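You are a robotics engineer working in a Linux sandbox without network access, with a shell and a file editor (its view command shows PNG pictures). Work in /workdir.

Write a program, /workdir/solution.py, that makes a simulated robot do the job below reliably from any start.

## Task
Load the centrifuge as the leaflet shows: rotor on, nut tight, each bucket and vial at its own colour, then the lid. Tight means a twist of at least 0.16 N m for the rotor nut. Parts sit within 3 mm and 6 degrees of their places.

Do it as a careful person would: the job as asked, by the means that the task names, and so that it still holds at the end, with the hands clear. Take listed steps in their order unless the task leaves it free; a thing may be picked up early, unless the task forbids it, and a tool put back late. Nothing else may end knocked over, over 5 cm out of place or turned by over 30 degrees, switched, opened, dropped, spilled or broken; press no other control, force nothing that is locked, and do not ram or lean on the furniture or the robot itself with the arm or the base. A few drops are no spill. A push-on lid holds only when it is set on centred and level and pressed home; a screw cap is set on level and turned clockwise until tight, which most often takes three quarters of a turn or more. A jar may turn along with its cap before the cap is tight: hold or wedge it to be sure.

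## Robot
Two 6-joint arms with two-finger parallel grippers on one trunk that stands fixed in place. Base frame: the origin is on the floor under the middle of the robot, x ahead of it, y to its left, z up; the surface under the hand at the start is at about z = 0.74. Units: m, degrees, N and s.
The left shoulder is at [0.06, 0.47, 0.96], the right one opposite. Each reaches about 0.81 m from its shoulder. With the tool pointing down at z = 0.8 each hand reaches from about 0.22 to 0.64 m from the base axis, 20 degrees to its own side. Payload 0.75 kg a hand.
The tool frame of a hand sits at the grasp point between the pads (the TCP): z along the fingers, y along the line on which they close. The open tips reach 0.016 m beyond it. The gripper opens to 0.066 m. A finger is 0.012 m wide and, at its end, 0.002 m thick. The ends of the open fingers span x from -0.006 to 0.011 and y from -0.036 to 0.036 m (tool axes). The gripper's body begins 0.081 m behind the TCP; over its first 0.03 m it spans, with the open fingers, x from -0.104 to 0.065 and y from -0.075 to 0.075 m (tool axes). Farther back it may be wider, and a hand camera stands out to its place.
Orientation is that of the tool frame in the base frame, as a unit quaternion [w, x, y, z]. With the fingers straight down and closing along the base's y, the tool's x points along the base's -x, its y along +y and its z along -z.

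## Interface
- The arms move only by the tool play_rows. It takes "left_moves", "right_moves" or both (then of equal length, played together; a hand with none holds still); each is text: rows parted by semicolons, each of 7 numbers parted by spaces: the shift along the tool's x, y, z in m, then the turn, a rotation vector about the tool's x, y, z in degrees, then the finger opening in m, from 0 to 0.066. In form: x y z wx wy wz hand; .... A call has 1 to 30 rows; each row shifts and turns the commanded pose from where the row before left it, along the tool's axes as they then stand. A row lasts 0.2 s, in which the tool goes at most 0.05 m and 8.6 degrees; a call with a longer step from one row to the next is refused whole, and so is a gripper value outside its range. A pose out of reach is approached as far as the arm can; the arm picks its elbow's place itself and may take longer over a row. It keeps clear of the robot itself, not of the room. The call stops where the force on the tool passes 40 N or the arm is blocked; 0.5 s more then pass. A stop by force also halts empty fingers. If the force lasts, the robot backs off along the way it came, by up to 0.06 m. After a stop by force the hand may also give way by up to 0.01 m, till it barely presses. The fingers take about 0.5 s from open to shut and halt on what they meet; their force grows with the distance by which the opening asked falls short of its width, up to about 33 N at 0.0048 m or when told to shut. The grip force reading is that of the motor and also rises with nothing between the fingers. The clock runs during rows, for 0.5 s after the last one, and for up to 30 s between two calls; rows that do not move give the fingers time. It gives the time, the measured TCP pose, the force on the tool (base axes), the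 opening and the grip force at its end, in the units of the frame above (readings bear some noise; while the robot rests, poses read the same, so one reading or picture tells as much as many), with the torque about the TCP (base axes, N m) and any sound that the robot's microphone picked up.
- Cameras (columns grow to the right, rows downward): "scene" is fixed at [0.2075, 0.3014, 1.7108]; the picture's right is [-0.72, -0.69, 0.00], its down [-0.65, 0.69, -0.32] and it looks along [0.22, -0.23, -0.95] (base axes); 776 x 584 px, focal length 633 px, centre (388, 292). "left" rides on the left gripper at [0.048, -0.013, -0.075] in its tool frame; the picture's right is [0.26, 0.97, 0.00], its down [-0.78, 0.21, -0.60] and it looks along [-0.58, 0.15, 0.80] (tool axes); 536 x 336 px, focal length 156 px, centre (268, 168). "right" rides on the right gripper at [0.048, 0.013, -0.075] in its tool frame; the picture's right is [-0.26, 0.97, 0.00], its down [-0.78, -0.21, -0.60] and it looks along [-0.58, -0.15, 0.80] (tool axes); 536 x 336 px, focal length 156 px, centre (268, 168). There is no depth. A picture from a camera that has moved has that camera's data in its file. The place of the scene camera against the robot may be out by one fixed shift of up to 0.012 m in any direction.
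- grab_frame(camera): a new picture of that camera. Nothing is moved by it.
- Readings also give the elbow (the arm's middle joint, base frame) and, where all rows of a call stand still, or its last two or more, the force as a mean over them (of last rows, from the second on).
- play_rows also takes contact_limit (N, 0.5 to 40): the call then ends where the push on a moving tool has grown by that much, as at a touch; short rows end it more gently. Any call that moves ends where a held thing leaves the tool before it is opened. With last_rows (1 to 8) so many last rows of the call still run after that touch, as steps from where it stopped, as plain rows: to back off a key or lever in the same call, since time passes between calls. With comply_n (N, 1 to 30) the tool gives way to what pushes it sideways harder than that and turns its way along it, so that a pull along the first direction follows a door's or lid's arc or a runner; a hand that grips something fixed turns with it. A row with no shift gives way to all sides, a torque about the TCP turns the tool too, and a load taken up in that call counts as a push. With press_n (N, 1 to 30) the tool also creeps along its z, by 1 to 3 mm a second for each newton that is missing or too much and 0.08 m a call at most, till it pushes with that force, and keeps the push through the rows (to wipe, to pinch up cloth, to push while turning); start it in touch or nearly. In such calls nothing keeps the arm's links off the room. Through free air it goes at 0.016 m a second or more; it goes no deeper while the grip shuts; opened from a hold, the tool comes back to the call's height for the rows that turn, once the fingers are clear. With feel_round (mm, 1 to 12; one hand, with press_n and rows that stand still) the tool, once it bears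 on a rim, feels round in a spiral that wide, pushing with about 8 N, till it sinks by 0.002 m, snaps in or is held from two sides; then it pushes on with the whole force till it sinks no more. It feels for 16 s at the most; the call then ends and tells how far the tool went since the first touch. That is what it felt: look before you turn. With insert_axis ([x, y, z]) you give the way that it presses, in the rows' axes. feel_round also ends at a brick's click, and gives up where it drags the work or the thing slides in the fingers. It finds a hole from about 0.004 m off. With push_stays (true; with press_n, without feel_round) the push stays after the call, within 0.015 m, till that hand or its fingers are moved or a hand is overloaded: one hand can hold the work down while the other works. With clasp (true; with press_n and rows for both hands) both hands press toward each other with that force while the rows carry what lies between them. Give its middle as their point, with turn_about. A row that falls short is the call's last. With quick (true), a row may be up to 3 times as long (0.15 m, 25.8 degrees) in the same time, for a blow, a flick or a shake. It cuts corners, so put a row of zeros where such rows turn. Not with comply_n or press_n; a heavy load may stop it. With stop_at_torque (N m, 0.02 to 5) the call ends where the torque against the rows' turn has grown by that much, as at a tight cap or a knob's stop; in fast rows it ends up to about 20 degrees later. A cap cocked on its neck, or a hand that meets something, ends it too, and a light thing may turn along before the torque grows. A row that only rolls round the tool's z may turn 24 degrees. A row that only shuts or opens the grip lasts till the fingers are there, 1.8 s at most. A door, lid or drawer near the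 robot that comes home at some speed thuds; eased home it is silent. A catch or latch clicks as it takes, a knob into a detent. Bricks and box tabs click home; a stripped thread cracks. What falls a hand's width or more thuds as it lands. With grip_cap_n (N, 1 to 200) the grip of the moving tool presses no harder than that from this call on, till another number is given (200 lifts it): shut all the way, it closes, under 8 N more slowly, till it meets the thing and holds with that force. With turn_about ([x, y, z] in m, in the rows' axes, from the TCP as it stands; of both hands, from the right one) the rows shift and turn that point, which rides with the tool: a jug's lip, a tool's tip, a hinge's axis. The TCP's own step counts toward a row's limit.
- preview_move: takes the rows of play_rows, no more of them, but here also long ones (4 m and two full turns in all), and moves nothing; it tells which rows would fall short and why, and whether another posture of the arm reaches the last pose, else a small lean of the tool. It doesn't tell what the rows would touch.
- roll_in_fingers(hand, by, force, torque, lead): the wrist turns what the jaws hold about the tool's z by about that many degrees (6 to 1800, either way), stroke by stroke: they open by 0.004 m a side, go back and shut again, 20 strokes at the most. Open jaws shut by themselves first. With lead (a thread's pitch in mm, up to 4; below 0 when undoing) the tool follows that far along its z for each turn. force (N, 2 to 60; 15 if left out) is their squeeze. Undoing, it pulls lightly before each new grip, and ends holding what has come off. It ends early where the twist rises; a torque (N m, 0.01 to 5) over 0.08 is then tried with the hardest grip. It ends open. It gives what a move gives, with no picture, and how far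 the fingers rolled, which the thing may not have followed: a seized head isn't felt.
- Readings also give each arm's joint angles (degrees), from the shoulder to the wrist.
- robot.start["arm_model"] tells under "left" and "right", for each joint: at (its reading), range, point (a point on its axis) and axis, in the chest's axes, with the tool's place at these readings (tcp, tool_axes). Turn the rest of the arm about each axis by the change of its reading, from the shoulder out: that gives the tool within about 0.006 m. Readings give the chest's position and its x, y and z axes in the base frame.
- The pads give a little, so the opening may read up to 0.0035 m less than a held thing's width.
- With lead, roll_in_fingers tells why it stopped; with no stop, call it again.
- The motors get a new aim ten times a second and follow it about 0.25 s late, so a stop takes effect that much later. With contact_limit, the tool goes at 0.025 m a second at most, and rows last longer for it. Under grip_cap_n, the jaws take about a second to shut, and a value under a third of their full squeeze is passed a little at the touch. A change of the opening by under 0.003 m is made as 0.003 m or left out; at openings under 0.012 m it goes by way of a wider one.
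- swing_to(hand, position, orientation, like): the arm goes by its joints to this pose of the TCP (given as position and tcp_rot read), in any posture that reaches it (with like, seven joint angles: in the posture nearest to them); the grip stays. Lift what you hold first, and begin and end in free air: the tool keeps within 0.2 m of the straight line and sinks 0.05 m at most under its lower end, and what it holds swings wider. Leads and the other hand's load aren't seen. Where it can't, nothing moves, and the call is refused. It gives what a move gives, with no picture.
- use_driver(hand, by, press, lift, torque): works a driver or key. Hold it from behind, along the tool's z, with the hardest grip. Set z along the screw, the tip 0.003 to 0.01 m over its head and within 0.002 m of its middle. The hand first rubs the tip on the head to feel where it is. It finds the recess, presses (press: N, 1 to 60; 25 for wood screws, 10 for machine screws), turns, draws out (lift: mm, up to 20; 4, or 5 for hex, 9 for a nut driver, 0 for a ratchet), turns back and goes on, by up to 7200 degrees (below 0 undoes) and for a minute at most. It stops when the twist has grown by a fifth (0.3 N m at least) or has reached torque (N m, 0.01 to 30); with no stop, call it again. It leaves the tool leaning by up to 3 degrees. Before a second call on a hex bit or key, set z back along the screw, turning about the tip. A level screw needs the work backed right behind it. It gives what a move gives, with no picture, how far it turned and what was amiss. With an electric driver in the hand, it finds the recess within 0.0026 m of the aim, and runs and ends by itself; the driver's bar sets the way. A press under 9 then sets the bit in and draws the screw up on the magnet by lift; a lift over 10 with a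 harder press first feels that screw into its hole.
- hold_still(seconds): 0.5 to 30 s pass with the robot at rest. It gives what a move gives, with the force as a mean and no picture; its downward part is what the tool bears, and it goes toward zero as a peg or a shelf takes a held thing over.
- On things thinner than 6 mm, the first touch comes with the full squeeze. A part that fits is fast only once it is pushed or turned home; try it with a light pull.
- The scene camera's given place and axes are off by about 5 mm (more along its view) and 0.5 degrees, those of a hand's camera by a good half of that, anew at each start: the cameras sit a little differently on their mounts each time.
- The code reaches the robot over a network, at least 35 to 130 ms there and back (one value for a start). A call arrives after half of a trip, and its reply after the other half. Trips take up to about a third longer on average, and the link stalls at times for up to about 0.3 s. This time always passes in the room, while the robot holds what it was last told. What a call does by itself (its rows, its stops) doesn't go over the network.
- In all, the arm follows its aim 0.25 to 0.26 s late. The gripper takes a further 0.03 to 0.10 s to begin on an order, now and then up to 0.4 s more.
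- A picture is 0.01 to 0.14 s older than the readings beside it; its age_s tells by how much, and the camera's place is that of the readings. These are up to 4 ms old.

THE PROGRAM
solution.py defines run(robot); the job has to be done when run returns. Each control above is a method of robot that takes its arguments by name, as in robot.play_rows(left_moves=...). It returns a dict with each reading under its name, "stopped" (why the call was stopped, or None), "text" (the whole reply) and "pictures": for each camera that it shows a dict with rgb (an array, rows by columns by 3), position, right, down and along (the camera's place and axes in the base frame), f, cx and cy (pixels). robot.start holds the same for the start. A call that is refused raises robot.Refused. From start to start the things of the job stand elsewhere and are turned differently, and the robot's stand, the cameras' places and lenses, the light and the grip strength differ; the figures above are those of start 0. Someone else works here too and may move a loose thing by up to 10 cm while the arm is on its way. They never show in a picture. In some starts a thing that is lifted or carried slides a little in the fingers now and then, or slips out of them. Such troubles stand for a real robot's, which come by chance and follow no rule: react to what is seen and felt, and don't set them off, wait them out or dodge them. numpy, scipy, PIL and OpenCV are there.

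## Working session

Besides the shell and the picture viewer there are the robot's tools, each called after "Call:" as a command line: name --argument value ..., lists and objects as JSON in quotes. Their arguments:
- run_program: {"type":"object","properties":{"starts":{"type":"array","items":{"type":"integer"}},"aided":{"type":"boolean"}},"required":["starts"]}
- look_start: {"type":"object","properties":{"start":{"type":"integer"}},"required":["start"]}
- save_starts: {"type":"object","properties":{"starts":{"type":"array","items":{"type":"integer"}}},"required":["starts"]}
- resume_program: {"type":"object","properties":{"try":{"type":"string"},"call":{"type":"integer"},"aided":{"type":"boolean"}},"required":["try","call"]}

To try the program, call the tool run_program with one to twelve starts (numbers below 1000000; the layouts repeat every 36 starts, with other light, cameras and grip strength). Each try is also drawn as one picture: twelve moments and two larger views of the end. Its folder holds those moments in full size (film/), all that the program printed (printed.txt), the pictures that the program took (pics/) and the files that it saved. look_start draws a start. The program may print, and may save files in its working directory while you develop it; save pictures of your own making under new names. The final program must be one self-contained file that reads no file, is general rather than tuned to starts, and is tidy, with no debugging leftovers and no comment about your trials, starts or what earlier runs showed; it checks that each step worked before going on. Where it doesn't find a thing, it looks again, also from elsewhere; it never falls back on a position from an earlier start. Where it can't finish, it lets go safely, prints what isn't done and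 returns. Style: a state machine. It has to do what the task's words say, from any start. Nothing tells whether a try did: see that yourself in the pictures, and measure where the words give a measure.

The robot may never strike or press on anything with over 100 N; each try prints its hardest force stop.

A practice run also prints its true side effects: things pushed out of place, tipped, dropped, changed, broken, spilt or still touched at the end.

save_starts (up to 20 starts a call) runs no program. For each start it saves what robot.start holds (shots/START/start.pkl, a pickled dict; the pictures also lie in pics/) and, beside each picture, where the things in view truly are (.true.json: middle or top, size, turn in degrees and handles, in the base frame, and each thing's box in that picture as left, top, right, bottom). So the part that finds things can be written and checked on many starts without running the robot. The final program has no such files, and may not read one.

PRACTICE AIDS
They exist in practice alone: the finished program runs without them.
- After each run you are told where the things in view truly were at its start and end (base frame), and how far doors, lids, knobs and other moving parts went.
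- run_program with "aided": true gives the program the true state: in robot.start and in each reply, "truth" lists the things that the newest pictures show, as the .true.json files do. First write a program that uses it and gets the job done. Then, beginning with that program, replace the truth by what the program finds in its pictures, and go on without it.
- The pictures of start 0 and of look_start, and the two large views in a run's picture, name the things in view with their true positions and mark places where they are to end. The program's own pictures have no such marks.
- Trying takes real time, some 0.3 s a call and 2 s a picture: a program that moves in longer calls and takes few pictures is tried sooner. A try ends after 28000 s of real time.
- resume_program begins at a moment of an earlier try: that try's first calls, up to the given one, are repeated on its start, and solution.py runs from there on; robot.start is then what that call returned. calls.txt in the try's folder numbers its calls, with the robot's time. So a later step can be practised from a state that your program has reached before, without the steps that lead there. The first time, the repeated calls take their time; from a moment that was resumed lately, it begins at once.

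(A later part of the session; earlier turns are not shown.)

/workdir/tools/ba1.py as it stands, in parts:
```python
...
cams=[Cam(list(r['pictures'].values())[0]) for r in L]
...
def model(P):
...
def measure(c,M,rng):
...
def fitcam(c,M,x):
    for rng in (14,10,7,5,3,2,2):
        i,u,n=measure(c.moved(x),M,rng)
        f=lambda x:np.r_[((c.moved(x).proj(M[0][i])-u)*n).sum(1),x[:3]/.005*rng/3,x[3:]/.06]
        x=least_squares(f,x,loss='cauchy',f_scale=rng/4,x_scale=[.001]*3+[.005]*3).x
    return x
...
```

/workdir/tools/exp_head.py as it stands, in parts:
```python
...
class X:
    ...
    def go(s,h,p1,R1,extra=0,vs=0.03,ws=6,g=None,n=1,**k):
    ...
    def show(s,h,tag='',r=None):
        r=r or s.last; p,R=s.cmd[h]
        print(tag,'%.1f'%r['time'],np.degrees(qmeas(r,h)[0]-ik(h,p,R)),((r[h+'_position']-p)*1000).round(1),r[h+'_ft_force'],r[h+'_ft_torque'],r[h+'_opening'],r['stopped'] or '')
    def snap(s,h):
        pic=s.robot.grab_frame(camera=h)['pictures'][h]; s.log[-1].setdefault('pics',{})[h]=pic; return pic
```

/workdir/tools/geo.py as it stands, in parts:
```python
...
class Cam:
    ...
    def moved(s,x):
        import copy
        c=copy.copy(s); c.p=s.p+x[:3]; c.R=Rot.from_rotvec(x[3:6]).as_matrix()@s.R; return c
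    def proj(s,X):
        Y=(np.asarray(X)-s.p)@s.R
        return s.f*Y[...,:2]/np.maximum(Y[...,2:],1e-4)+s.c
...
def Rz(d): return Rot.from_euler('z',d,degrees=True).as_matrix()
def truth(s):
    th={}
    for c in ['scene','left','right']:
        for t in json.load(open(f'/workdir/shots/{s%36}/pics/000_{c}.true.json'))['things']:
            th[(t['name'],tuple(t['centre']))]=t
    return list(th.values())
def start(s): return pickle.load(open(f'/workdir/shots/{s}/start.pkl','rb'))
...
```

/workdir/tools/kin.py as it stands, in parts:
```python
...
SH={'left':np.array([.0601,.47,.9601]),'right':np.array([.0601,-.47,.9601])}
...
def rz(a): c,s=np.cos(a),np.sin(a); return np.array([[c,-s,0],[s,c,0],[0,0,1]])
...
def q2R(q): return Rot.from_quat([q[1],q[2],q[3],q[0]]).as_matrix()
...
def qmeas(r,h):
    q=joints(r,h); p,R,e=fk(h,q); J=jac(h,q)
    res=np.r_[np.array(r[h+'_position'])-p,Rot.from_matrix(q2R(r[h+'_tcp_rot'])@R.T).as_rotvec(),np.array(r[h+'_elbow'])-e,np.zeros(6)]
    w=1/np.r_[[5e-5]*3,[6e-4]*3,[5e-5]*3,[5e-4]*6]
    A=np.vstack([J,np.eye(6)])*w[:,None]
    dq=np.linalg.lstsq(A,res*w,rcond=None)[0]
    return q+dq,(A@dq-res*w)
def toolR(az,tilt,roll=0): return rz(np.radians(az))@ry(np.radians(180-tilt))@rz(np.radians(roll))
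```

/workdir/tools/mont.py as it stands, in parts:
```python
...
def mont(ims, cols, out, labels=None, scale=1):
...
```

```bash
cd /workdir; cat $(ls -d runs/* | tail -1)/printed.txt
```

```text
moved 6.4 [ 0.14  2.63 -2.23  0.34  1.39 -0.25] [  2.4   1.5 -17.6] [17.9, -17.7, 0.6] [0.19, 0.06, 0.03] 0.066 
[[ 0.  -0.1 -0.1 -0.1 -0.1 -0.1 -0.1 -0.1 -0.1 -0.1 -0.1 -0.1 -0.1 -0.1 -0.1 -0.1]
 [ 0.   0.   0.   0.   0.   0.   0.   0.   0.   0.   0.   0.   0.   0.   0.   0. ]
 [ 0.   0.   0.1  0.2  0.2  0.2  0.2  0.2  0.3  0.3  0.3  0.3  0.3  0.3  0.3  0.3]]
hold 8.4 [ 0.15  2.45 -1.89  0.3   1.22 -0.24] [  2.2   1.6 -17.6] [18.3, -18.2, 0.6] [0.24, 0.14, 0.01] 0.066 
hold 9.5 [ 0.15  2.22 -1.45  0.33  1.04 -0.24] [  1.8   2.1 -17.7] [18.3, -18.5, 0.4] [0.22, 0.15, 0.06] 0.066 
hold 10.5 [ 0.15  2.21 -1.45  0.33  1.01 -0.24] [  1.8   2.1 -17.5] [17.7, -17.4, 0.2] [0.23, 0.13, 0.05] 0.066 
hold 11.6 [ 0.14  2.19 -1.47  0.33  1.04 -0.25] [  1.7   2.1 -17.2] [16.6, -16.3, 0.1] [0.18, 0.1, 0.01] 0.066 
zero 12.4 [ 0.13  2.18 -1.44  0.3   1.05 -0.25] [  1.4   2.  -17.1] [16.0, -15.2, 0.1] [0.2, 0.1, -0.01] 0.066 
zero 13.2 [ 0.14  2.05 -1.25  0.27  0.94 -0.24] [  1.4   2.  -16.9] [15.6, -15.1, 1.1] [0.21, 0.1, 0.03] 0.066 
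zero 13.9 [ 0.14  2.04 -1.27  0.27  0.96 -0.24] [  1.4   2.  -16.7] [13.8, -14.6, 0.1] [0.18, 0.07, 0.06] 0.066 
zero 14.7 [ 0.15  2.03 -1.27  0.24  0.96 -0.23] [  1.5   2.1 -16.6] [13.8, -14.3, 0.0] [0.19, 0.11, 0.03] 0.066 
zero 15.4 [ 0.15  2.03 -1.29  0.23  0.96 -0.23] [  1.5   2.  -16.4] [13.3, -13.9, -0.3] [0.18, 0.09, 0.04] 0.066 
zero 16.2 [ 0.15  2.02 -1.31  0.23  0.97 -0.23] [  1.5   2.  -16.2] [13.1, -13.2, -1.1] [0.17, 0.07, 0.02] 0.066 
up 17.0 [ 0.15  1.95 -1.12  0.24  0.89 -0.23] [  1.3   2.3 -16.4] [-2.6, 1.9, -4.6] [-0.17, -0.23, 0.02] 0.066 
up 17.7 [ 0.15  1.81 -0.98  0.22  0.72 -0.23] [  1.5   1.9 -15.6] [-2.0, 2.4, -4.3] [-0.17, -0.21, 0.01] 0.066 
up 18.5 [ 0.14  1.73 -1.05  0.24  0.79 -0.21] [  1.4   1.9 -14.2] [-4.1, 4.1, -5.1] [-0.14, -0.22, 0.0] 0.066 
up 19.3 [ 0.09  1.6  -1.51  0.35  1.03 -0.25] [  1.9   1.5 -10. ] [-2.5, 1.3, -2.0] [-0.11, -0.13, -0.01] 0.066 
up 20.0 [ 0.12  1.5  -1.29  0.21  0.94 -0.17] [  1.5   1.3 -10.1] [-6.3, 6.9, -4.6] [-0.16, -0.23, 0.0] 0.066 
up 20.8 [ 0.11  1.34 -0.74  0.24  0.67 -0.18] [  1.1   1.8 -11.8] [-5.2, 6.0, -4.5] [-0.18, -0.21, -0.01] 0.066 
up 21.6 [ 0.12  1.22 -1.46  0.21  0.97 -0.2 ] [ 1.8  1.1 -5.8] [-10.2, 10.7, -3.6] [-0.15, -0.2, 0.0] 0.066 
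up 22.3 [ 0.12  1.15 -1.04  0.2   0.71 -0.17] [ 1.6  1.3 -7.5] [1.9, -0.6, -1.3] [-0.16, -0.2, 0.01] 0.066 
down 23.7 [ 0.12  1.24 -1.59  0.18  1.14 -0.21] [ 1.6  1.2 -5.4] [-6.0, 4.9, -2.7] [-0.09, -0.14, -0.01] 0.066 
down 25.1 [ 0.06  1.35 -1.47  0.28  1.   -0.24] [ 1.5  0.9 -7.4] [10.3, -12.0, 2.2] [0.21, 0.15, 0.03] 0.066 
down 26.4 [ 0.06  1.42 -1.94  0.26  1.27 -0.25] [ 1.8  0.6 -5.3] [6.9, -6.2, 2.9] [0.17, 0.2, 0.02] 0.066 
down 27.8 [ 0.06  1.62 -1.67  0.27  1.14 -0.19] [ 1.4  0.9 -9.2] [11.3, -11.8, 2.4] [0.17, 0.17, 0.01] 0.066 
down 29.2 [ 0.06  1.67 -1.87  0.26  1.19 -0.2 ] [ 1.7  0.6 -8.6] [12.2, -11.6, 1.8] [0.19, 0.18, 0.0] 0.066 
down 30.5 [ 0.07  1.72 -1.32  0.24  0.98 -0.22] [  1.1   1.3 -12.6] [15.2, -14.8, 1.5] [0.17, 0.15, -0.01] 0.066 
down 31.9 [ 0.06  1.77 -1.41  0.22  1.06 -0.22] [  0.9   1.1 -12.7] [15.1, -14.7, 1.2] [0.19, 0.19, 0.01] 0.066 
down 33.3 [ 0.06  1.78 -1.09  0.25  0.92 -0.22] [  0.6   1.7 -14.7] [3.4, -4.3, -2.5] [0.01, -0.03, 0.0] 0.066 
in 34.6 [ 0.05  2.19 -1.46  0.24  1.07 -0.23] [  0.8   1.2 -17.1] [11.1, -11.9, -0.7] [0.15, 0.12, -0.01] 0.066 
in 36.0 [ 0.08  2.37 -1.69  0.14  1.13 -0.21] [  1.    0.8 -17.8] [18.4, -18.2, 1.4] [0.2, 0.21, -0.03] 0.066 
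in 37.4 [ 0.08  2.15 -1.32  0.13  0.96 -0.2 ] [  0.8   0.9 -17.5] [17.8, -18.0, 0.2] [0.12, 0.21, -0.04] 0.066 
in 38.7 [ 0.03  2.17 -1.37  0.23  0.96 -0.24] [  0.9   0.6 -17.4] [17.4, -16.5, 1.3] [0.21, 0.17, -0.01] 0.066 
in 40.1 [ 0.04  2.1  -1.15  0.21  0.86 -0.13] [  0.6   1.  -17.8] [17.9, -17.9, 0.9] [0.18, 0.16, 0.04] 0.066 
in 41.5 [ 0.01  2.22 -1.56  0.26  1.1  -0.15] [  0.9   0.6 -16.7] [17.1, -17.2, 0.4] [0.2, 0.19, 0.03] 0.066 
out 42.8 [ 0.06  1.71 -0.68  0.11  0.7  -0.16] [  0.1   1.3 -16.3] [7.9, -8.0, -2.0] [0.03, 0.01, 0.03] 0.066 
out 44.2 [ 0.04  1.31 -0.82  0.13  0.71 -0.14] [  0.3   0.8 -10.7] [-1.0, 0.8, -3.0] [-0.09, -0.1, 0.03] 0.066 
out 45.6 [ 0.01  0.84 -0.8   0.24  0.8  -0.2 ] [ 0.3  1.1 -5.6] [-9.1, 9.4, -3.0] [-0.19, -0.19, -0.04] 0.066 
out 46.9 [ 0.01  0.44 -0.08  0.24  0.44 -0.2 ] [-0.4  1.8 -5.3] [-8.3, 7.4, -2.9] [-0.17, -0.19, -0.02] 0.066 
out 48.3 [ 0.01 -0.05 -0.06  0.22  0.4  -0.19] [-0.2  1.4  0.3] [-12.9, 12.9, -3.2] [-0.17, -0.19, 0.03] 0.066 
out 49.7 [ 0.02  0.12 -0.47  0.23  0.55 -0.18] [0.3 1.1 0.9] [-4.1, 5.1, 0.0] [0.0, -0.02, -0.01] 0.066 
moved 51.6 [ 0.    0.11  0.15  0.1   0.34 -0.14] [-1.1  1.5 -2.8] [7.2, -6.8, 1.3] [0.18, 0.11, -0.02] 0.066 
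[[ 0.   0.   0.   0.   0.   0.   0.   0.   0.   0.   0.   0.   0.   0.   0.   0. ]
 [ 0.   0.   0.   0.   0.   0.   0.1  0.1  0.1  0.1  0.1  0.1  0.1  0.1  0.1  0.1]
 [ 0.   0.  -0.1 -0.1 -0.1 -0.1 -0.1 -0.1 -0.1 -0.1 -0.1 -0.1 -0.1 -0.1 -0.1 -0.1]]
hold 53.7 [ 0.    0.1   0.25  0.1   0.19 -0.14] [-1.1  1.5 -3.1] [4.7, -5.8, 1.2] [0.21, 0.14, 0.02] 0.066 
hold 54.7 [ 0.    0.1   0.26  0.1   0.21 -0.14] [-1.2  1.6 -3.1] [4.7, -5.6, 1.7] [0.2, 0.14, -0.01] 0.066 
hold 55.8 [ 0.    0.04  0.34  0.1   0.15 -0.14] [-1.2  1.6 -3.1] [4.6, -3.4, 1.3] [0.16, 0.14, -0.02] 0.066 
hold 56.8 [-0.    0.04  0.35  0.1   0.16 -0.14] [-1.3  1.6 -3.1] [5.1, -3.4, 0.6] [0.15, 0.12, 0.0] 0.066 
zero 57.6 [-0.    0.03  0.38  0.1   0.13 -0.14] [-1.3  1.6 -3.2] [3.7, -3.6, 0.8] [0.18, 0.11, 0.03] 0.066 
zero 58.4 [-0.    0.03  0.38  0.1   0.13 -0.14] [-1.3  1.6 -3.2] [3.3, -3.8, 0.6] [0.11, 0.09, 0.0] 0.066 
zero 59.1 [-0.    0.02  0.4   0.1   0.14 -0.14] [-1.4  1.7 -3.2] [3.2, -3.7, 0.8] [0.16, 0.1, -0.01] 0.066 
zero 59.9 [-0.    0.02  0.4   0.1   0.14 -0.14] [-1.4  1.7 -3.2] [3.3, -3.1, 0.2] [0.15, 0.12, 0.0] 0.066 
zero 60.7 [-0.    0.02  0.4   0.1   0.14 -0.14] [-1.4  1.7 -3.2] [3.3, -4.9, 0.0] [0.15, 0.08, 0.0] 0.066 
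zero 61.4 [-0.    0.02  0.4   0.1   0.14 -0.14] [-1.4  1.7 -3.2] [2.8, -2.9, 0.7] [0.16, 0.08, 0.01] 0.066 
up 62.2 [-0.    0.1   0.63  0.1  -0.15 -0.14] [-1.5  1.8 -5.1] [-3.0, 2.9, -2.3] [-0.14, -0.2, 0.01] 0.066 
up 63.0 [-0.01  0.19  0.47  0.09  0.01 -0.11] [-1.4  1.6 -5.3] [-4.3, 4.2, -3.1] [-0.14, -0.21, -0.03] 0.066 
up 63.7 [-0.02  0.27  0.55  0.08 -0.12 -0.11] [-1.5  1.5 -6.4] [-5.3, 5.8, -3.8] [-0.12, -0.23, -0.02] 0.066 
up 64.5 [ 0.01  0.36  0.5   0.11 -0.17 -0.1 ] [-0.9  1.5 -7. ] [-4.5, 5.4, -4.1] [-0.18, -0.2, 0.02] 0.066 
up 65.2 [-0.    0.44  0.59  0.1  -0.22 -0.1 ] [-1.2  1.6 -8.4] [-4.8, 4.3, -3.7] [-0.19, -0.19, -0.01] 0.066 
up 66.0 [-0.    0.51  0.39  0.1  -0.13 -0.1 ] [-0.8  1.2 -7.9] [-4.5, 4.7, -3.4] [-0.14, -0.21, 0.01] 0.066 
up 66.8 [-0.01  0.58  0.21  0.1   0.03 -0.1 ] [-0.7  1.  -7.6] [-4.8, 4.3, -3.6] [-0.16, -0.19, 0.01] 0.066 
up 67.7 [ 0.    0.65  0.21  0.11  0.14 -0.12] [-0.8  1.3 -8.5] [-3.7, 4.0, -3.4] [-0.21, -0.19, 0.02] 0.066 
down 69.0 [ 0.01  0.56 -0.34  0.09  0.63 -0.1 ] [-0.4  0.9 -4.6] [0.8, -2.0, -0.1] [0.14, 0.19, -0.01] 0.066 
down 70.4 [ 0.    0.48 -0.62  0.1   0.91 -0.1 ] [-0.2  0.7 -2.4] [2.0, -1.0, 0.1] [0.14, 0.22, 0.02] 0.066 
down 71.8 [ 0.    0.42 -0.66  0.11  0.62 -0.12] [ 0.6 -0.1 -0.9] [5.9, -4.6, 2.8] [0.21, 0.18, -0.01] 0.066 
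down 73.1 [-0.01  0.32 -0.69  0.11  0.63 -0.12] [ 0.5 -0.2  0.4] [3.6, -5.1, 2.7] [0.13, 0.18, 0.02] 0.066 
down 74.5 [ 0.    0.25 -0.84  0.1   0.72 -0.13] [ 0.8 -0.4  2. ] [3.4, -3.4, 3.4] [0.21, 0.2, 0.08] 0.066 
down 75.9 [ 0.01  0.18 -0.48  0.09  0.49 -0.13] [0.4 0.1 0.5] [3.7, -3.9, 2.6] [0.17, 0.23, 0.02] 0.066 
down 77.2 [ 0.01  0.09 -0.57  0.1   0.51 -0.13] [ 0.7 -0.2  2.1] [3.5, -3.4, 3.4] [0.14, 0.24, 0.01] 0.066 
down 78.6 [ 0.01  0.   -0.75  0.09  0.65 -0.11] [ 0.9 -0.4  4. ] [1.7, -1.8, 3.4] [0.12, 0.25, 0.0] 0.066 
in 80.0 [-0.01  0.22 -0.72  0.08  0.59 -0.13] [ 0.8 -0.7  1.6] [4.4, -3.4, 2.3] [0.13, 0.21, 0.0] 0.066 
in 81.3 [-0.01  0.45 -0.77  0.09  0.63 -0.13] [ 0.9 -0.7 -0.6] [3.7, -4.8, 2.0] [0.15, 0.21, 0.02] 0.066 
in 82.7 [-0.01  0.66 -0.47  0.09  0.46 -0.14] [ 0.3 -0.2 -4.5] [7.1, -6.7, 1.4] [0.1, 0.2, -0.02] 0.066 
in 84.1 [-0.01  0.86 -0.46  0.11  0.44 -0.11] [ 0.3 -0.1 -6.7] [8.2, -8.0, 0.9] [0.15, 0.21, 0.02] 0.066 
in 85.4 [ 0.01  1.07 -0.45  0.09  0.41 -0.12] [ 0.4  0.1 -8.9] [8.9, -9.0, 1.4] [0.18, 0.23, -0.03] 0.066 
in 86.8 [-0.01  1.27 -0.58  0.09  0.56 -0.12] [  0.2  -0.1 -10.4] [9.8, -9.6, -1.3] [0.12, 0.19, -0.01] 0.066 
out 88.2 [-0.01  1.04 -0.21  0.06  0.38 -0.12] [ -0.6   0.6 -10.1] [4.6, -4.3, -1.2] [0.05, 0.12, 0.01] 0.066 
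out 89.5 [ 0.    0.81  0.14  0.07  0.26 -0.12] [-1.2  1.5 -9.9] [0.7, -1.5, -1.3] [0.05, 0.08, 0.0] 0.066 
out 90.9 [-0.01  0.6   0.28  0.09  0.09 -0.12] [-1.2  1.4 -8.3] [-3.8, 3.8, -3.2] [-0.12, -0.12, -0.02] 0.066 
out 92.3 [-0.    0.36  0.31  0.1   0.13 -0.11] [-1.3  1.6 -6. ] [-4.9, 4.3, -3.6] [-0.19, -0.18, -0.02] 0.066 
out 93.6 [-0.01  0.14  0.21  0.08  0.2  -0.13] [-1.2  1.4 -3.1] [-7.2, 6.9, -1.9] [-0.12, -0.18, -0.02] 0.066 
out 95.0 [-0.02 -0.06  0.13  0.08  0.23 -0.13] [-1.1  1.1 -0.5] [-8.6, 8.0, -1.3] [-0.24, -0.14, 0.0] 0.066 
```

```bash
cd /workdir
cat > tools/ba2.py <<'E'
import sys; sys.path.insert(0,'tools')
import ba1
from ba1 import *
from kin import *
np.set_printoptions(precision=2,suppress=True,linewidth=200)
P,_=pickle.load(open('ba1.pkl','rb'))
res={}
for s in (0,10):
    T=truth(s); b=[t for t in T if 'kit' in t['name']][0]; ro=[t for t in T if t['name']=='rotor'][0]
    ba1.RB=Rz(b['yaw']+90); ba1.B=np.r_[b['centre'][:2],0]; ba1.T0=T
    P.update(rx=ro['centre'][0],ry=ro['centre'][1],ryaw=np.radians(ro['yaw']+90)/10)
    M=model(P)
    Lg=pickle.load(open(f'runs/004_start{s}/log.pkl','rb'))
    for h in SH:
        ls=[l for l in Lg if 'pic' in l and l['h']==h]
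        cs=[Cam(l['pic']) for l in ls]
        for c in cs:
            I=cv2.GaussianBlur(c.rgb.astype(np.float32),(0,0),0.6)
            c.ch={'L':I.mean(2),'G':(I[...,1]-I[...,0])/(I.mean(2)+15)*150,'R':(I[...,0]-I[...,1]),'B':I[...,2]-I[...,0],'Y':(I[...,0]-I[...,2])}
            c.mask=cams[1 if h=='left' else 17].mask
        x=np.zeros(6)
        for l,c in zip(ls,cs):
            best=None
            Rm=q2R(l['r'][h+'_tcp_rot']); pm=np.array(l['r'][h+'_position'])
            for a in (-4,0,4):
                x0=x.copy(); rv=Rm[:,2]*np.radians(a); x0[3:]+=rv; x0[:3]+=np.cross(rv,c.p-pm)
                xx=fitcam(c,M,x0); i,u,n=measure(c.moved(xx),M,2)
                sc=(abs(((c.moved(xx).proj(M[0][i])-u)*n).sum(1))<.6).sum()
                if best is None or sc>best[0]: best=(sc,xx)
            x=best[1]; dR=Rot.from_rotvec(x[3:]).as_matrix()
            pt=c.p+x[:3]+dR@(pm-c.p)
            q=qmeas(l['r'],h)[0]
            az=rz(q[0])
            print(s,h,np.degrees(q).round(0),best[0],'tcp(rad,lat,z)',(az.T@(pt-pm)*1000).round(1),'rot tool',np.degrees(Rm.T@x[3:]))
            res.setdefault((s,h),[]).append((q,pt,dR@Rm))
pickle.dump(res,open('ba2.pkl','wb'))
E
time python3 tools/ba2.py > view/ba2.txt; awk 'NR<=34 || (NR>34 && NR%3==0)' view/ba2.txt | sed 's/tcp(rad,lat,z)//; s/rot tool//; s/\.  */ /g'
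```

```text
0 left [-44 44 44 0 93 0.] 431  [-1.7 -1.1 -1 ]  [ 0.65 -0.1   4.29]
0 left [-42 44 43 0 93 0.] 423  [-1.5 -2.6 -1.3]  [ 0.63 -0.16  4.45]
0 left [-46 44 43 0 93 -0.] 481  [-1.5 -0.6 -1 ]  [ 0.68 -0.1   4.21]
0 left [-44 46 43 0 94 0.] 403  [-1.9 -1.2 -1.2]  [ 0.66 -0.05  4.34]
0 left [-44 44 42 0 93 0.] 435  [-1.8 -1.1 -0.9]  [ 0.67 -0.04  4.31]
0 left [-44 44 45 0 93 0.] 408  [-2.1 -1.2 -1.1]  [ 0.69 -0.03  4.31]
0 left [-44 44 40 0 94 0.] 467  [-1.7 -1.1 -1.3]  [ 0.65 -0.08  4.31]
0 left [-44 44 42 6 93 0.] 385  [-1.9 -0.7 -1.6]  [ 0.7  -0.07  4.31]
0 left [-44 44 42 -6 94 -0.] 511  [-1.6 -1.2 -0.5]  [ 0.58 -0.02  4.27]
0 left [-44 44 42 0 99 0.] 438  [-1.8 -1.3 -0.7]  [ 0.71 -0.09  4.37]
0 left [-44 44 42 0 88 0.] 463  [-2.2 -1.3 -1.2]  [0.62 0.07 4.26]
0 left [-44 44 42 0 94 12.] 430  [-2.4 -0.7 -0.9]  [ 0.71 -0.06  4.23]
0 left [-44 44 42 0 94 -12.] 444  [-1.5 -1.2 -1.2]  [0.56 0.05 4.33]
0 left [-44 45 43 1 94 3.] 420  [-2.8 -1.5 -1.2]  [0.87 0.19 4.32]
0 left [-45 45 42 -0 98 6.] 463  [-2.1 -0.8 -0.3]  [ 0.73 -0.12  4.33]
0 left [-42 44 43 6 95 4.] 339  [-1.8 -0.9 -1.4]  [ 0.71 -0.1   4.32]
0 left [-44 44 42 1 93 -3.] 445  [-1.1 -1.5 -1.3]  [ 0.63 -0.2   4.33]
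0 left [-44 35 68 1 49 -0.] 383  [-0.5 -0.9 -1.4]  [0.43 0.11 4.06]
0 left [-42 35 69 0 48 0.] 339  [ 0.1 -1.3 -1.3]  [ 0.38 -0.23  4.02]
0 left [-46 35 69 0 48 -0.] 428  [ 0.1 -0.3 -1.4]  [ 0.47 -0.17  3.95]
0 left [-44 35 69 0 48 0.] 383  [ 0.2 -1.2 -1.3]  [ 0.43 -0.16  4.02]
0 left [-44 33 69 0 48 0.] 445  [ 0.1 -1.2 -1.7]  [ 0.44 -0.11  3.95]
0 left [-44 33 71 0 48 0.] 388  [ 0.4 -1.1 -0.8]  [ 0.46 -0.25  4.03]
0 left [-44 33 67 0 48 0.] 420  [ 0.5 -1.2 -1.4]  [0.39 0.01 3.97]
0 left [-44 33 69 6 48 0.] 377  [ 0.5 -1.7 -1.6]  [ 0.59 -0.17  3.78]
0 left [-44 33 69 -5 48 -0.] 459  [-0.1 -1.3 -1.3]  [ 0.36 -0.04  4.07]
0 left [-44 33 69 1 54 -0.] 403  [ 0.3 -1.1 -1.5]  [ 0.51 -0.32  4.07]
0 left [-44 34 69 1 43 -0.] 362  [ 1 -0.9 -1.2]  [0.44 0.09 3.92]
0 left [-44 33 69 1 48 11.] 400  [-0.1 -0.8 -1.7]  [ 0.47 -0.22  4 ]
0 left [-44 34 69 0 48 -12.] 431  [ 0.8 -1.5 -1.2]  [ 0.42 -0.06  4.06]
0 left [-43 34 69 0 45 -2.] 379  [ 0.4 -1 -1.1]  [ 0.37 -0.03  3.95]
0 left [-44 34 68 1 51 -2.] 413  [ 0.1 -1.6 -1.6]  [ 0.53 -0.16  3.93]
0 left [-44 34 69 1 44 -8.] 391  [ 0.6 -1.6 -1.4]  [0.34 0.02 4.02]
0 left [-43 34 69 -0 51 -13.] 410  [ 0.7 -1.2 -1 ]  [ 0.34 -0.04  4.05]
0 right [52 44 43 0 93 0.] 632  [ 3.6 10 5.5]  [ 0.86 -3.6  -2.15]
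0 right [50 44 43 0 93 -0.] 618  [ 3.7 11.2  5.5]  [ 0.86 -3.5  -2.26]
0 right [50 44 43 6 93 0.] 627  [ 3.8 10.1  5.6]  [ 0.89 -3.53 -2.28]
0 right [50 44 42 0 88 0.] 601  [ 3.1 11.4  6.4]  [ 0.88 -3.64 -2.3 ]
0 right [50 44 43 1 91 -9.] 604  [ 3.5 10.9  6 ]  [ 1.38 -3.49 -2.22]
0 right [50 44 42 4 93 -1.] 603  [ 3.7 10 5.9]  [ 1.03 -3.49 -2.35]
0 right [48 51 36 0 63 -0.] 294  [-0.5 13.7 11.1]  [ 0.71 -3.62 -2.74]
0 right [50 51 38 0 63 -0.] 360  [ 0.8 12.1 12 ]  [ 0.76 -3.79 -2.62]
0 right [50 52 35 -6 63 -0.] 304  [-0.2 13.6 10.8]  [ 0.67 -3.62 -2.52]
0 right [50 52 36 0 63 12.] 311  [ 0.5 12.3 11.2]  [-0.03 -3.66 -2.68]
0 right [49 52 37 2 68 1.] 405  [ 1.5 11.2 10.8]  [ 0.77 -3.76 -2.59]
10 left [-45 44 43 -0 94 -0.] 404  [-1.8  3.8  2.8]  [-1.88  1.52 -2.17]
10 left [-45 46 43 0 93 -0.] 387  [-1.4  3.7  3.4]  [-1.93  1.48 -2.19]
10 left [-45 44 40 0 94 -0.] 413  [-1.5  3.5  2.6]  [-1.9   1.5  -2.17]
10 left [-45 44 43 -0 98 0.] 496  [-1.2  3.9  3.6]  [-1.9   1.59 -2.38]
10 left [-45 44 43 -0 94 -12.] 427  [-1.6  3.1  3 ]  [-2.1   1.09 -2.23]
10 left [-43 44 42 6 95 4.] 312  [-1.2  3.6  3.8]  [-1.78  1.65 -2.22]
10 left [-43 51 36 0 63 0.] 358  [-0.7  2.6 -1.2]  [-1.37  1.62 -1.07]
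10 left [-45 51 36 0 63 -0.] 410  [-0.8  2.9 -1.7]  [-1.3   1.63 -1.03]
10 left [-45 52 36 6 63 0.] 323  [-1.2  2.8 -0.8]  [-1.41  1.46 -1.07]
10 left [-45 52 36 -0 57 0.] 381  [-1.1  2.2 -2 ]  [-1.2   1.66 -0.9 ]
10 left [-44 52 37 0 59 -2.] 353  [-0.8  2.4 -1.8]  [-1.34  1.56 -0.97]
10 left [-44 52 36 -1 66 -13.] 394  [-0.7  2.4 -0 ]  [-1.7   1.18 -1.05]
10 right [42 44 43 0 93 -0.] 566  [-2.9 -3.2 -0.2]  [2.95 0.02 1.85]
10 right [44 44 45 0 93 0.] 553  [-2.3 -3.3  0.3]  [2.89 0.13 1.87]
10 right [44 44 42 -6 94 -0.] 545  [-2.4 -3.2  1.5]  [2.83 0 1.87]
10 right [44 44 43 0 93 12.] 571  [-3.3 -2.1 -0.3]  [ 2.96 -0.65  1.7 ]
10 right [44 44 42 1 90 4.] 634  [-3.1 -2.4 -0.9]  [ 2.97 -0.09  1.68]
10 right [44 48 41 0 61 -0.] 275  [-1.5 -0.2 -2.6]  [2.14 0 0.07]
10 right [44 50 42 0 60 -0.] 287  [-1.4 -0.2 -2.4]  [2.24 0.15 0.17]
10 right [44 49 38 0 61 0.] 243  [-1.6  0.1 -2.7]  [ 2.15 -0.03  0.1 ]
10 right [44 49 41 -0 66 0.] 380  [-1.4 -0.8 -2.3]  [2.29 0.25 0.47]
10 right [ 44 49 41 0 60 -12.] 320  [-1 -1 -2.5]  [2.08 0.48 0.01]
10 right [43 49 41 -3 62 8.] 318  [-1.6 -0.1 -2.2]  [ 2.31 -0.34  0.54]
real	1m1.385s
user	1m1.025s
sys	0m0.440s
```

```bash
cd /workdir
python3 - <<'E'
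import sys; sys.path.insert(0,'tools')
from geo import *; from kin import *; from mont import mont
np.set_printoptions(precision=4,suppress=True,linewidth=200)
ims=[]
for h in SH:
    A=[]
    for s in range(36):
        r=start(s); c=Cam(r['pictures'][h]); R=q2R(r[h+'_tcp_rot']); R=Rot.from_matrix(R).as_matrix()
        A.append(np.r_[R.T@(c.p-r[h+'_position']),(R.T@c.R).T.ravel(),r[h+'_opening']])
        if s<6: ims.append(cv2.resize(np.clip(c.rgb[100:200,180:360]*1.8,0,255).astype(np.uint8),None,fx=3,fy=3,interpolation=cv2.INTER_CUBIC))
    print(h,np.mean(A,0),np.std(A,0))
mont(ims,3,'view/a.png')
E
```

```text
left [ 0.0485 -0.0127 -0.0739  0.2562  0.9666 -0.0004 -0.7758  0.2054 -0.5966 -0.5766  0.1532  0.8025  0.066 ] [0.0009 0.0008 0.0003 0.0011 0.0003 0.0013 0.0007 0.0011 0.0009 0.0009 0.0013 0.0007 0.0001]
right [ 0.0482  0.0129 -0.0747 -0.2565  0.9665  0.     -0.7758 -0.2059 -0.5964 -0.5764 -0.153   0.8027  0.066 ] [0.0004 0.0003 0.0002 0.0011 0.0003 0.0011 0.0009 0.0012 0.0011 0.0011 0.001  0.0008 0.0001]
```

View /workdir/view/a.png

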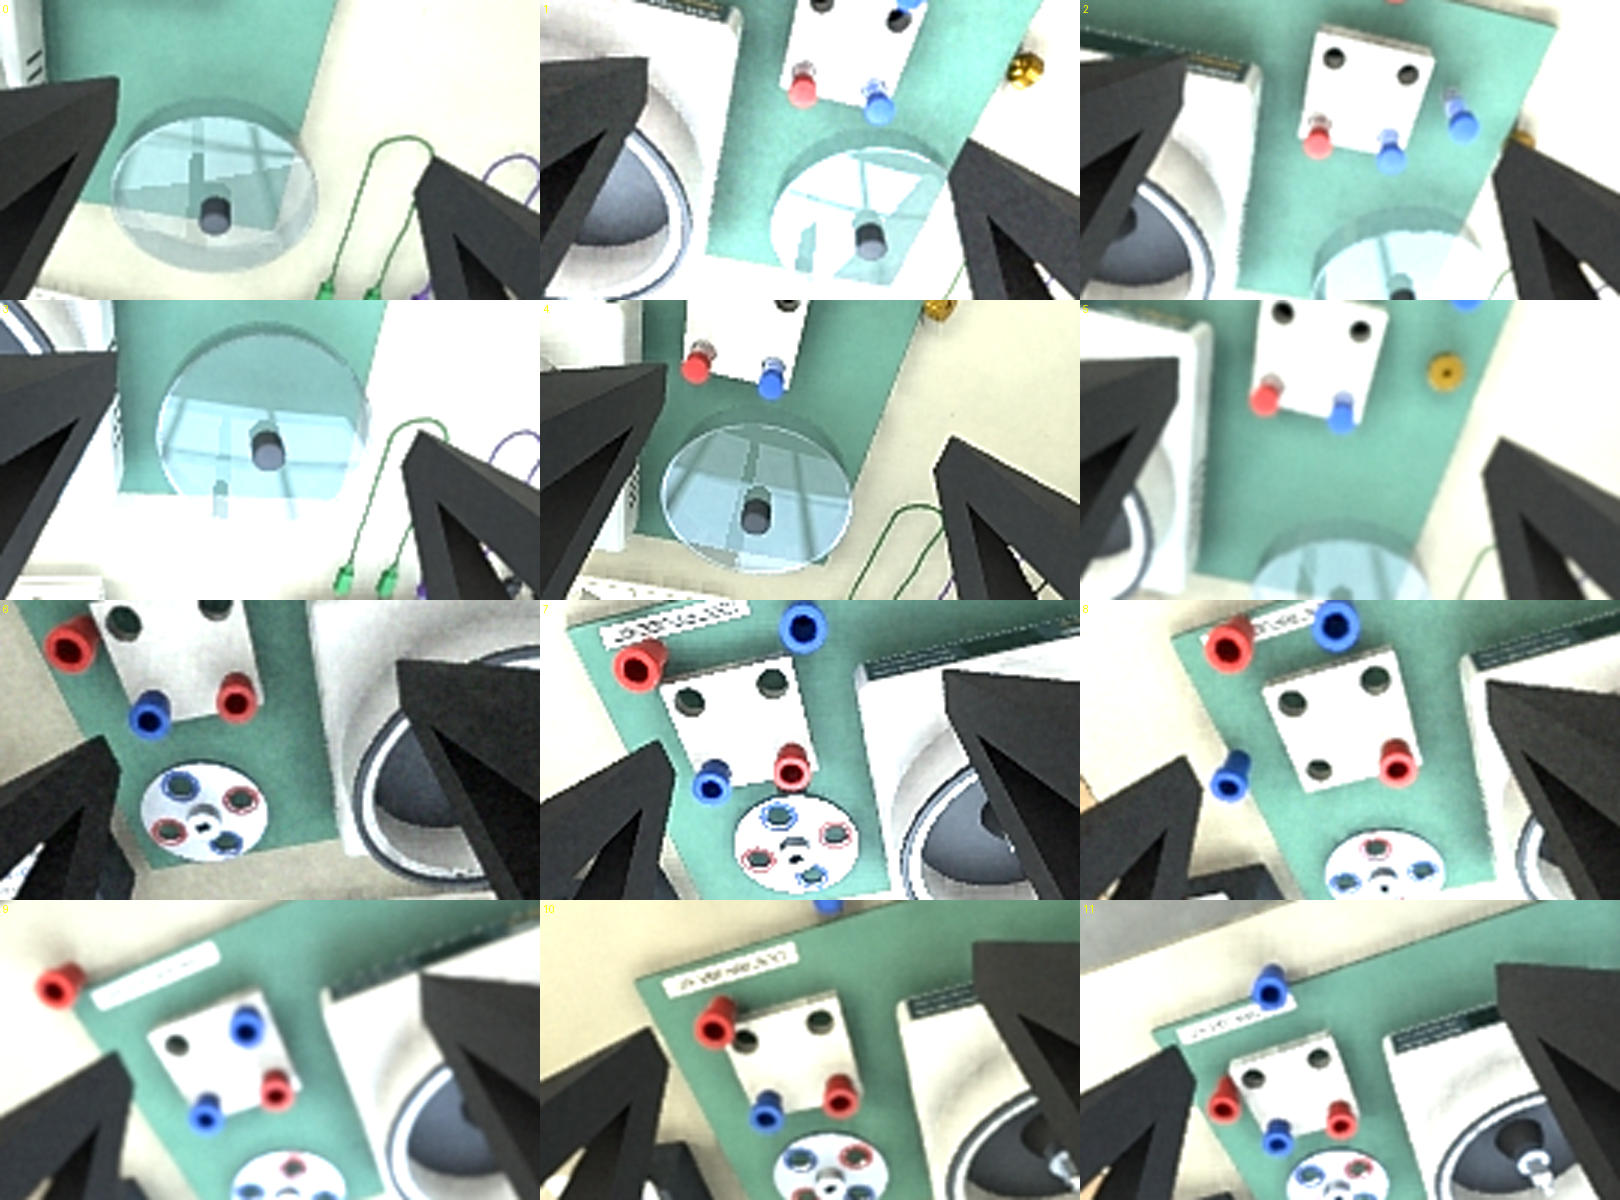

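```bash
cd /workdir
cat tools/kin.py tools/exp_head.py > solution.py; cat >> solution.py <<'E'
def run(robot):
    x=X(robot); h='left'
    sc=robot.start['pictures']['scene']
    x.go('right',[0.4,-0.3,1.05],toolR(0,0))
    x.go(h,[0.47,0.6,.88],toolR(0,0))
    for g in (.066,.045,.028,.016,0):
        x.go(h,*x.cmd[h],g=g,extra=3); x.snap(h); x.show(h)
    p=sc['position']+sc['along']*.5+sc['down']*.06
    d=sc['along']; az=np.degrees(np.arctan2(d[1],d[0])); el=np.degrees(np.arcsin(-d[2]))
    print(p,az,el)
    x.go(h,p,toolR(0,0),g=.066)
    for roll in (0,-90,-180,90):
        R=toolR(az,-el,0)@rz(np.radians(roll))
        try:
            r=robot.swing_to(hand=h,position=list(p),orientation=list(Rot.from_matrix(R).as_quat()[[3,0,1,2]]))
        except robot.Refused as e:
            print('refused',e); continue
        x.cmd[h]=(p,R); x.last=r; x.show(h,'swing'); print(r['text'][:200])
        for g in (.066,.028):
            x.go(h,*x.cmd[h],g=g,extra=3); x.snap('scene'); x.snap(h); x.show(h)
    for l in x.log: l['r'].pop('pictures',None)
    pickle.dump(x.log,open('log.pkl','wb'))
E
```

```text
(no output)
```

Call:
run_program --starts '[11]'

```text
start 11: the program ran to its end; ended at 42 s after 41 calls; force stops 0; side effects: none; picture: runs/006_start11/film.png
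truly, at the start (base frame, m): white centrifuge middle [0.477, 0.106, 0.814], turned -96.0 degrees; rotor middle [0.566, -0.099, 0.762], turned -158.0 degrees; red bucket middle [0.408, -0.047, 0.773], turned 84.0 degrees; red vial middle [0.408, 0.262, 0.78], turned 84.0 degrees; red bucket middle [0.323, -0.167, 0.773], turned -8.0 degrees; red vial middle [0.318, 0.287, 0.78], turned -111.0 degrees; blue bucket middle [0.379, -0.168, 0.773], turned -8.0 degrees; blue vial middle [0.288, 0.349, 0.748], turned 80.0 degrees; blue bucket middle [0.284, -0.026, 0.773], turned -95.0 degrees; blue vial middle [0.414, 0.314, 0.78], turned 84.0 degrees; centrifuge lid middle [0.544, 0.311, 0.778], turned 84.0 degrees; rotor nut middle [0.349, 0.367, 0.758], turned -156.0 degrees; green kit board middle [0.454, 0.109, 0.758], turned -96.0 degrees; sample label middle [0.536, -0.285, 0.815], turned -90.0 degrees; label feeder middle [0.571, -0.285, 0.777], turned -90.0 degrees; brown mailer left inner wall middle [0.415, -0.381, 0.741], turned to 0.0 degrees (shut 90.0, open 0.0)
truly, at the end (base frame, m): white centrifuge middle [0.477, 0.106, 0.814], turned -96.0 degrees; rotor middle [0.566, -0.099, 0.762], turned -158.0 degrees; red bucket middle [0.408, -0.047, 0.773], turned 84.0 degrees; red vial middle [0.408, 0.262, 0.78], turned 84.0 degrees; red bucket middle [0.323, -0.167, 0.773], turned -8.0 degrees; red vial middle [0.318, 0.287, 0.78], turned -111.0 degrees; blue bucket middle [0.379, -0.168, 0.773], turned -8.0 degrees; blue vial middle [0.288, 0.349, 0.748], turned 80.0 degrees; blue bucket middle [0.284, -0.026, 0.773], turned -95.0 degrees; blue vial middle [0.414, 0.314, 0.78], turned 84.0 degrees; centrifuge lid middle [0.544, 0.311, 0.778], turned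 84.0 degrees; rotor nut middle [0.349, 0.367, 0.758], turned -156.0 degrees; sample label middle [0.536, -0.285, 0.815], turned -90.0 degrees; brown mailer left inner wall middle [0.415, -0.381, 0.741], turned to 0.0 degrees (shut 90.0, open 0.0); label feeder middle [0.571, -0.285, 0.777], turned -90.0 degrees; brown mailer left wall top middle [0.415, -0.415, 0.741], turned to 0.0 degrees (shut 90.0, open 0.0)
truly, parts that move: brown mailer left inner wall turns from 90 (shut) to 0 (open) degrees: 0 at the start, 0 to 0 on the way, 0 at the end; brown mailer left wall top turns from 90 (shut) to 0 (open) degrees: 0 at the start, 0 to 0 on the way, 0 at the end
.9, -2.5, -0.1] [0.02, 0.02, -0.04] 0.045 
 11.4 [-0.08  0.38 -0.29 -1.    0.66  0.5 ] [ 0.  -3.9 -1.4] [-7.2, -2.6, 1.1] [0.01, 0.06, -0.04] 0.0279 
 13.0 [-0.07  0.41 -0.35 -0.99  0.64  0.5 ] [ 0.4 -3.7 -1.4] [-7.4, -3.0, 1.3] [0.05, 0.02, 0.0] 0.016 
 14.7 [-0.07  0.42 -0.39 -1.    0.62  0.5 ] [ 0.7 -3.6 -1.3] [-5.1, -1.1, 1.4] [0.02, 0.11, 0.0] 0.0 
[0.39 0.46 1.04] -76.0186510994315 38.3015308849289
swing 18.5 [ 0.23  0.14  0.76 -0.37 -0.4  -0.52] [-1.6  1.  -5. ] [-6.9, 3.9, -3.1] [-0.17, -0.18, -0.13] 0.066 
time: 18.5
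left_position: [0.3906, 0.4651, 1.038]
left_tcp_rot: [-0.261, 0.579, 0.746, 0.198]
left_ft_force: [-6.9, 3.9, -3.1]
left_ft_torque: [-0.17, -0.18, -0.13]
left_opening: 0.066
left_finger_for
 19.9 [ 0.21  0.35  0.59 -0.27 -0.2  -0.21] [-1.4  0.9 -4.9] [-4.8, 2.3, -3.2] [-0.15, -0.1, -0.03] 0.066 
 21.7 [ 0.21  0.36  0.56 -0.2  -0.19  0.09] [-1.2  1.  -4.7] [-5.9, 1.3, -2.1] [-0.19, -0.18, -0.1] 0.0279 
swing 23.9 [ 0.15  0.37  0.55 -0.26 -0.04  0.41] [-1.6  0.6 -4.7] [-5.0, 0.7, 0.3] [0.12, 0.1, 0.07] 0.0279 
time: 23.9
left_position: [0.3906, 0.4647, 1.0383]
left_tcp_rot: [-0.049, -0.11, 0.937, 0.327]
left_ft_force: [-5.0, 0.7, 0.3]
left_ft_torque: [0.12, 0.1, 0.07]
left_opening: 0.0279
left_finger_force:
 26.3 [ 0.15  0.36  0.55 -0.25 -0.1   0.36] [-1.5  0.6 -4.7] [1.5, -0.4, 0.2] [0.17, 0.12, 0.08] 0.066 
 28.0 [ 0.17  0.36  0.55 -0.3  -0.12  0.37] [-1.5  0.6 -4.8] [1.7, -0.8, 1.0] [0.14, 0.12, 0.08] 0.0279 
swing 30.1 [ 0.16  0.37  0.44 -0.32 -0.05  0.05] [-1.3  0.4 -4.4] [-4.8, 1.9, -0.7] [-0.08, 0.08, 0.02] 0.0279 
time: 30.1
left_position: [0.3909, 0.4645, 1.0386]
left_tcp_rot: [-0.198, 0.743, -0.582, -0.264]
left_ft_force: [-4.8, 1.9, -0.7]
left_ft_torque: [-0.08, 0.08, 0.02]
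left_opening: 0.0279
left_finger_f
 32.3 [ 0.16  0.37  0.45 -0.32 -0.07  0.05] [-1.3  0.4 -4.4] [0.8, -1.1, 1.0] [0.15, 0.14, 0.13] 0.066 
 34.1 [ 0.16  0.37  0.46 -0.32 -0.09  0.05] [-1.3  0.4 -4.5] [1.0, -1.5, 0.9] [0.17, 0.12, 0.1] 0.0279 
swing 38.5 [ 0.16  0.37  0.45 -0.34 -0.11 -0.13] [-1.2  0.3 -4.5] [-3.3, 0.2, -0.1] [0.1, 0.03, 0.04] 0.0279 
time: 38.5
left_position: [0.391, 0.4644, 1.0385]
left_tcp_rot: [-0.326, 0.937, 0.115, -0.046]
left_ft_force: [-3.3, 0.2, -0.1]
left_ft_torque: [0.1, 0.03, 0.04]
left_opening: 0.0279
left_finger_force
 40.1 [ 0.15  0.37  0.47 -0.29 -0.12 -0.03] [-1.2  0.4 -4.5] [0.1, 0.1, 0.9] [-0.07, 0.05, 0.1] 0.066 
 41.8 [ 0.16  0.38  0.45 -0.3  -0.07 -0.01] [-1.2  0.4 -4.5] [-5.9, 2.9, -2.1] [-0.13, -0.18, -0.14] 0.0279
```

```bash
cd /workdir; python3 - <<'E'
import sys,glob; sys.path.insert(0,'tools')
from geo import *; from kin import *; from mont import mont
L=pickle.load(open(sorted(glob.glob('runs/*'))[-1]+'/log.pkl','rb'))
ims=[np.clip(255*(l['pics']['scene']['rgb']/255.)**.6,0,255).astype(np.uint8) for l in L if 'scene' in l.get('pics',{})]
mont(ims[::2],2,'view/a.png')
E
```

```text
(no output)
```

View /workdir/view/a.png

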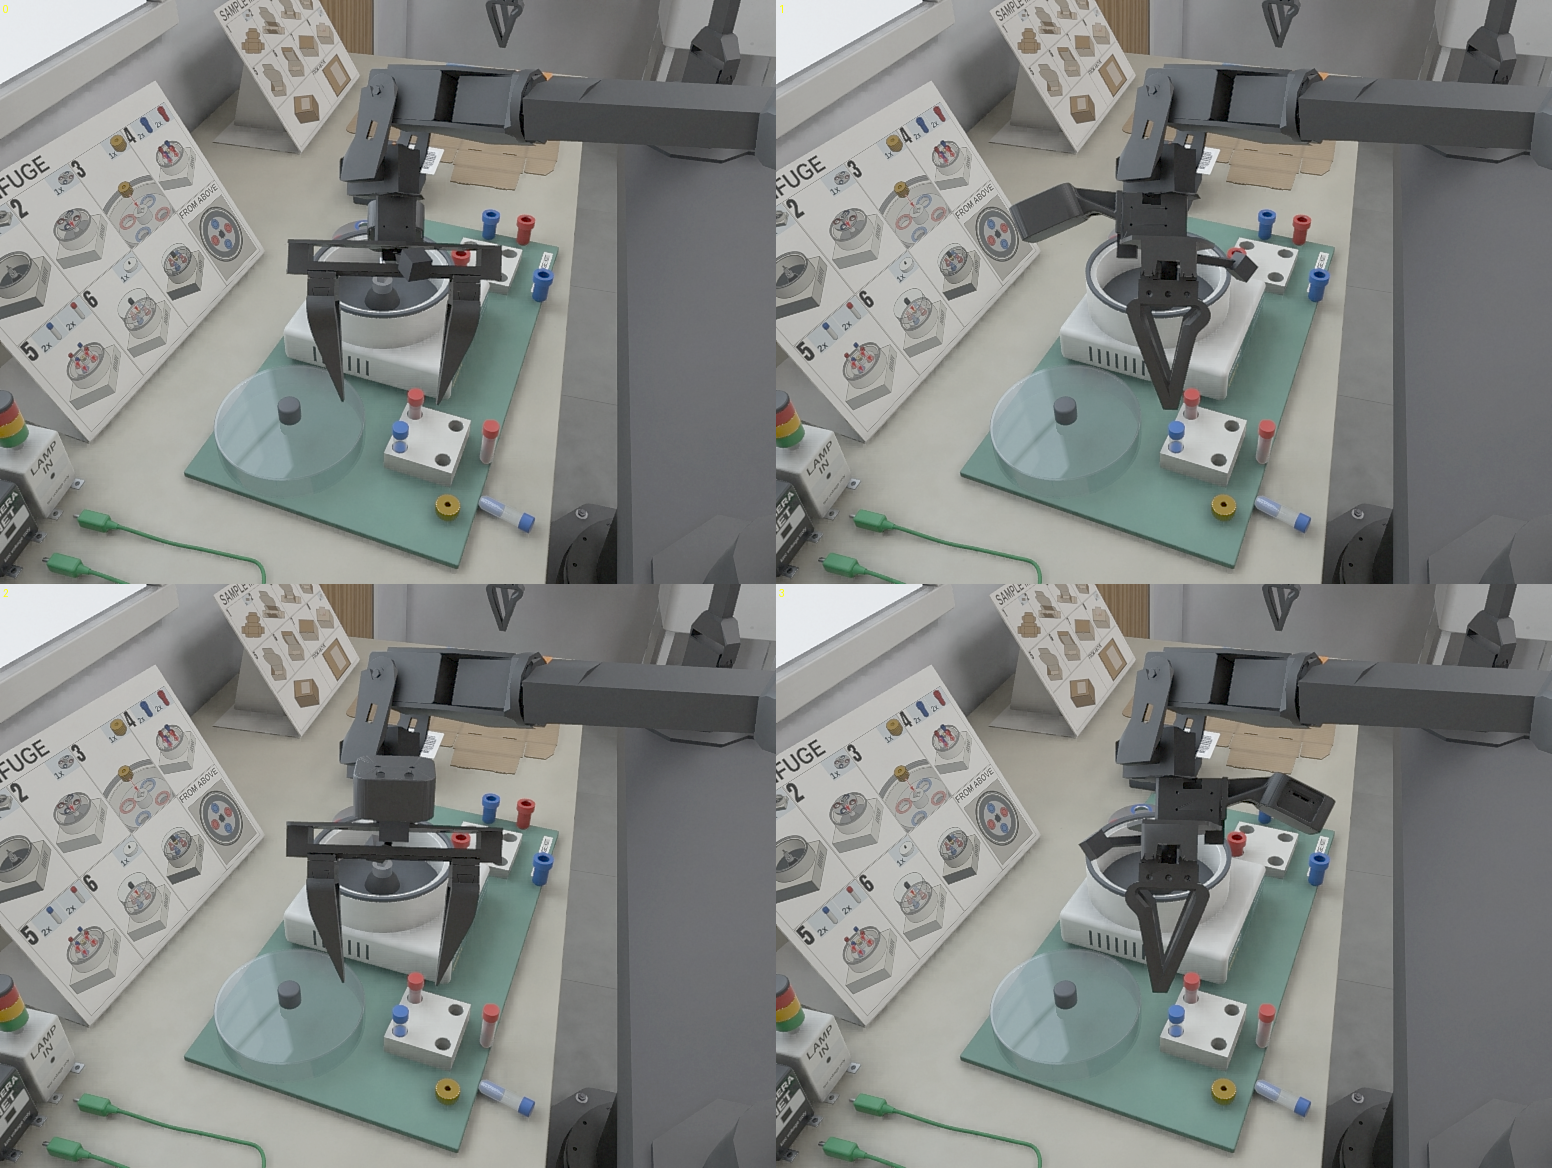

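```bash
cd /workdir; python3 - <<'E'
import sys,glob; sys.path.insert(0,'tools')
from geo import *; from kin import *; from mont import mont
L=pickle.load(open('runs/006_start11/log.pkl','rb'))
S=[l for l in L if 'scene' in l.get('pics',{})]
out=[]
for k,ax,off in((3,0,None),(7,0,None),(0,1,0.0)):
    l=S[k]; c=Cam(l['pics']['scene']); p=np.array(l['r']['left_position']); R=q2R(l['r']['left_tcp_rot'])
    if off is None: off=np.sign((c.p-p)@R[:,1])*.016
    a=np.arange(-.12,.09,.0003); z=np.arange(-.22,.03,.0003)
    X=p+a[None,:,None]*R[:,ax]+z[:,None,None]*R[:,2]+off*R[:,1-ax]
    uv=c.proj(X).astype(np.float32); im=cv2.remap(np.clip(255*(c.rgb/255.)**.6,0,255).astype(np.uint8),uv[...,0],uv[...,1],cv2.INTER_CUBIC)
    for v in np.arange(-.12,.09,.01): 
        i=int(round((v+.12)/.0003)); im[::3,min(i,im.shape[1]-1)]=(255,255,0) if abs(v)>1e-6 else (255,0,0)
    for v in np.arange(-.22,.025,.01): 
        i=int(round((v+.22)/.0003)); im[i,::3]=(255,255,0) if abs(v)>1e-6 else (255,0,0)
    out.append(im)
mont(out,3,'view/a.png')
ims=[cv2.resize(np.clip(255*(l['pics']['left']['rgb'][60:300,120:420]/255.)**.6,0,255).astype(np.uint8),None,fx=2,fy=2,interpolation=cv2.INTER_CUBIC) for l in L if 'left' in l.get('pics',{})][:5]
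mont(ims,3,'view/b.png')
E
```

```text
(no output)
```

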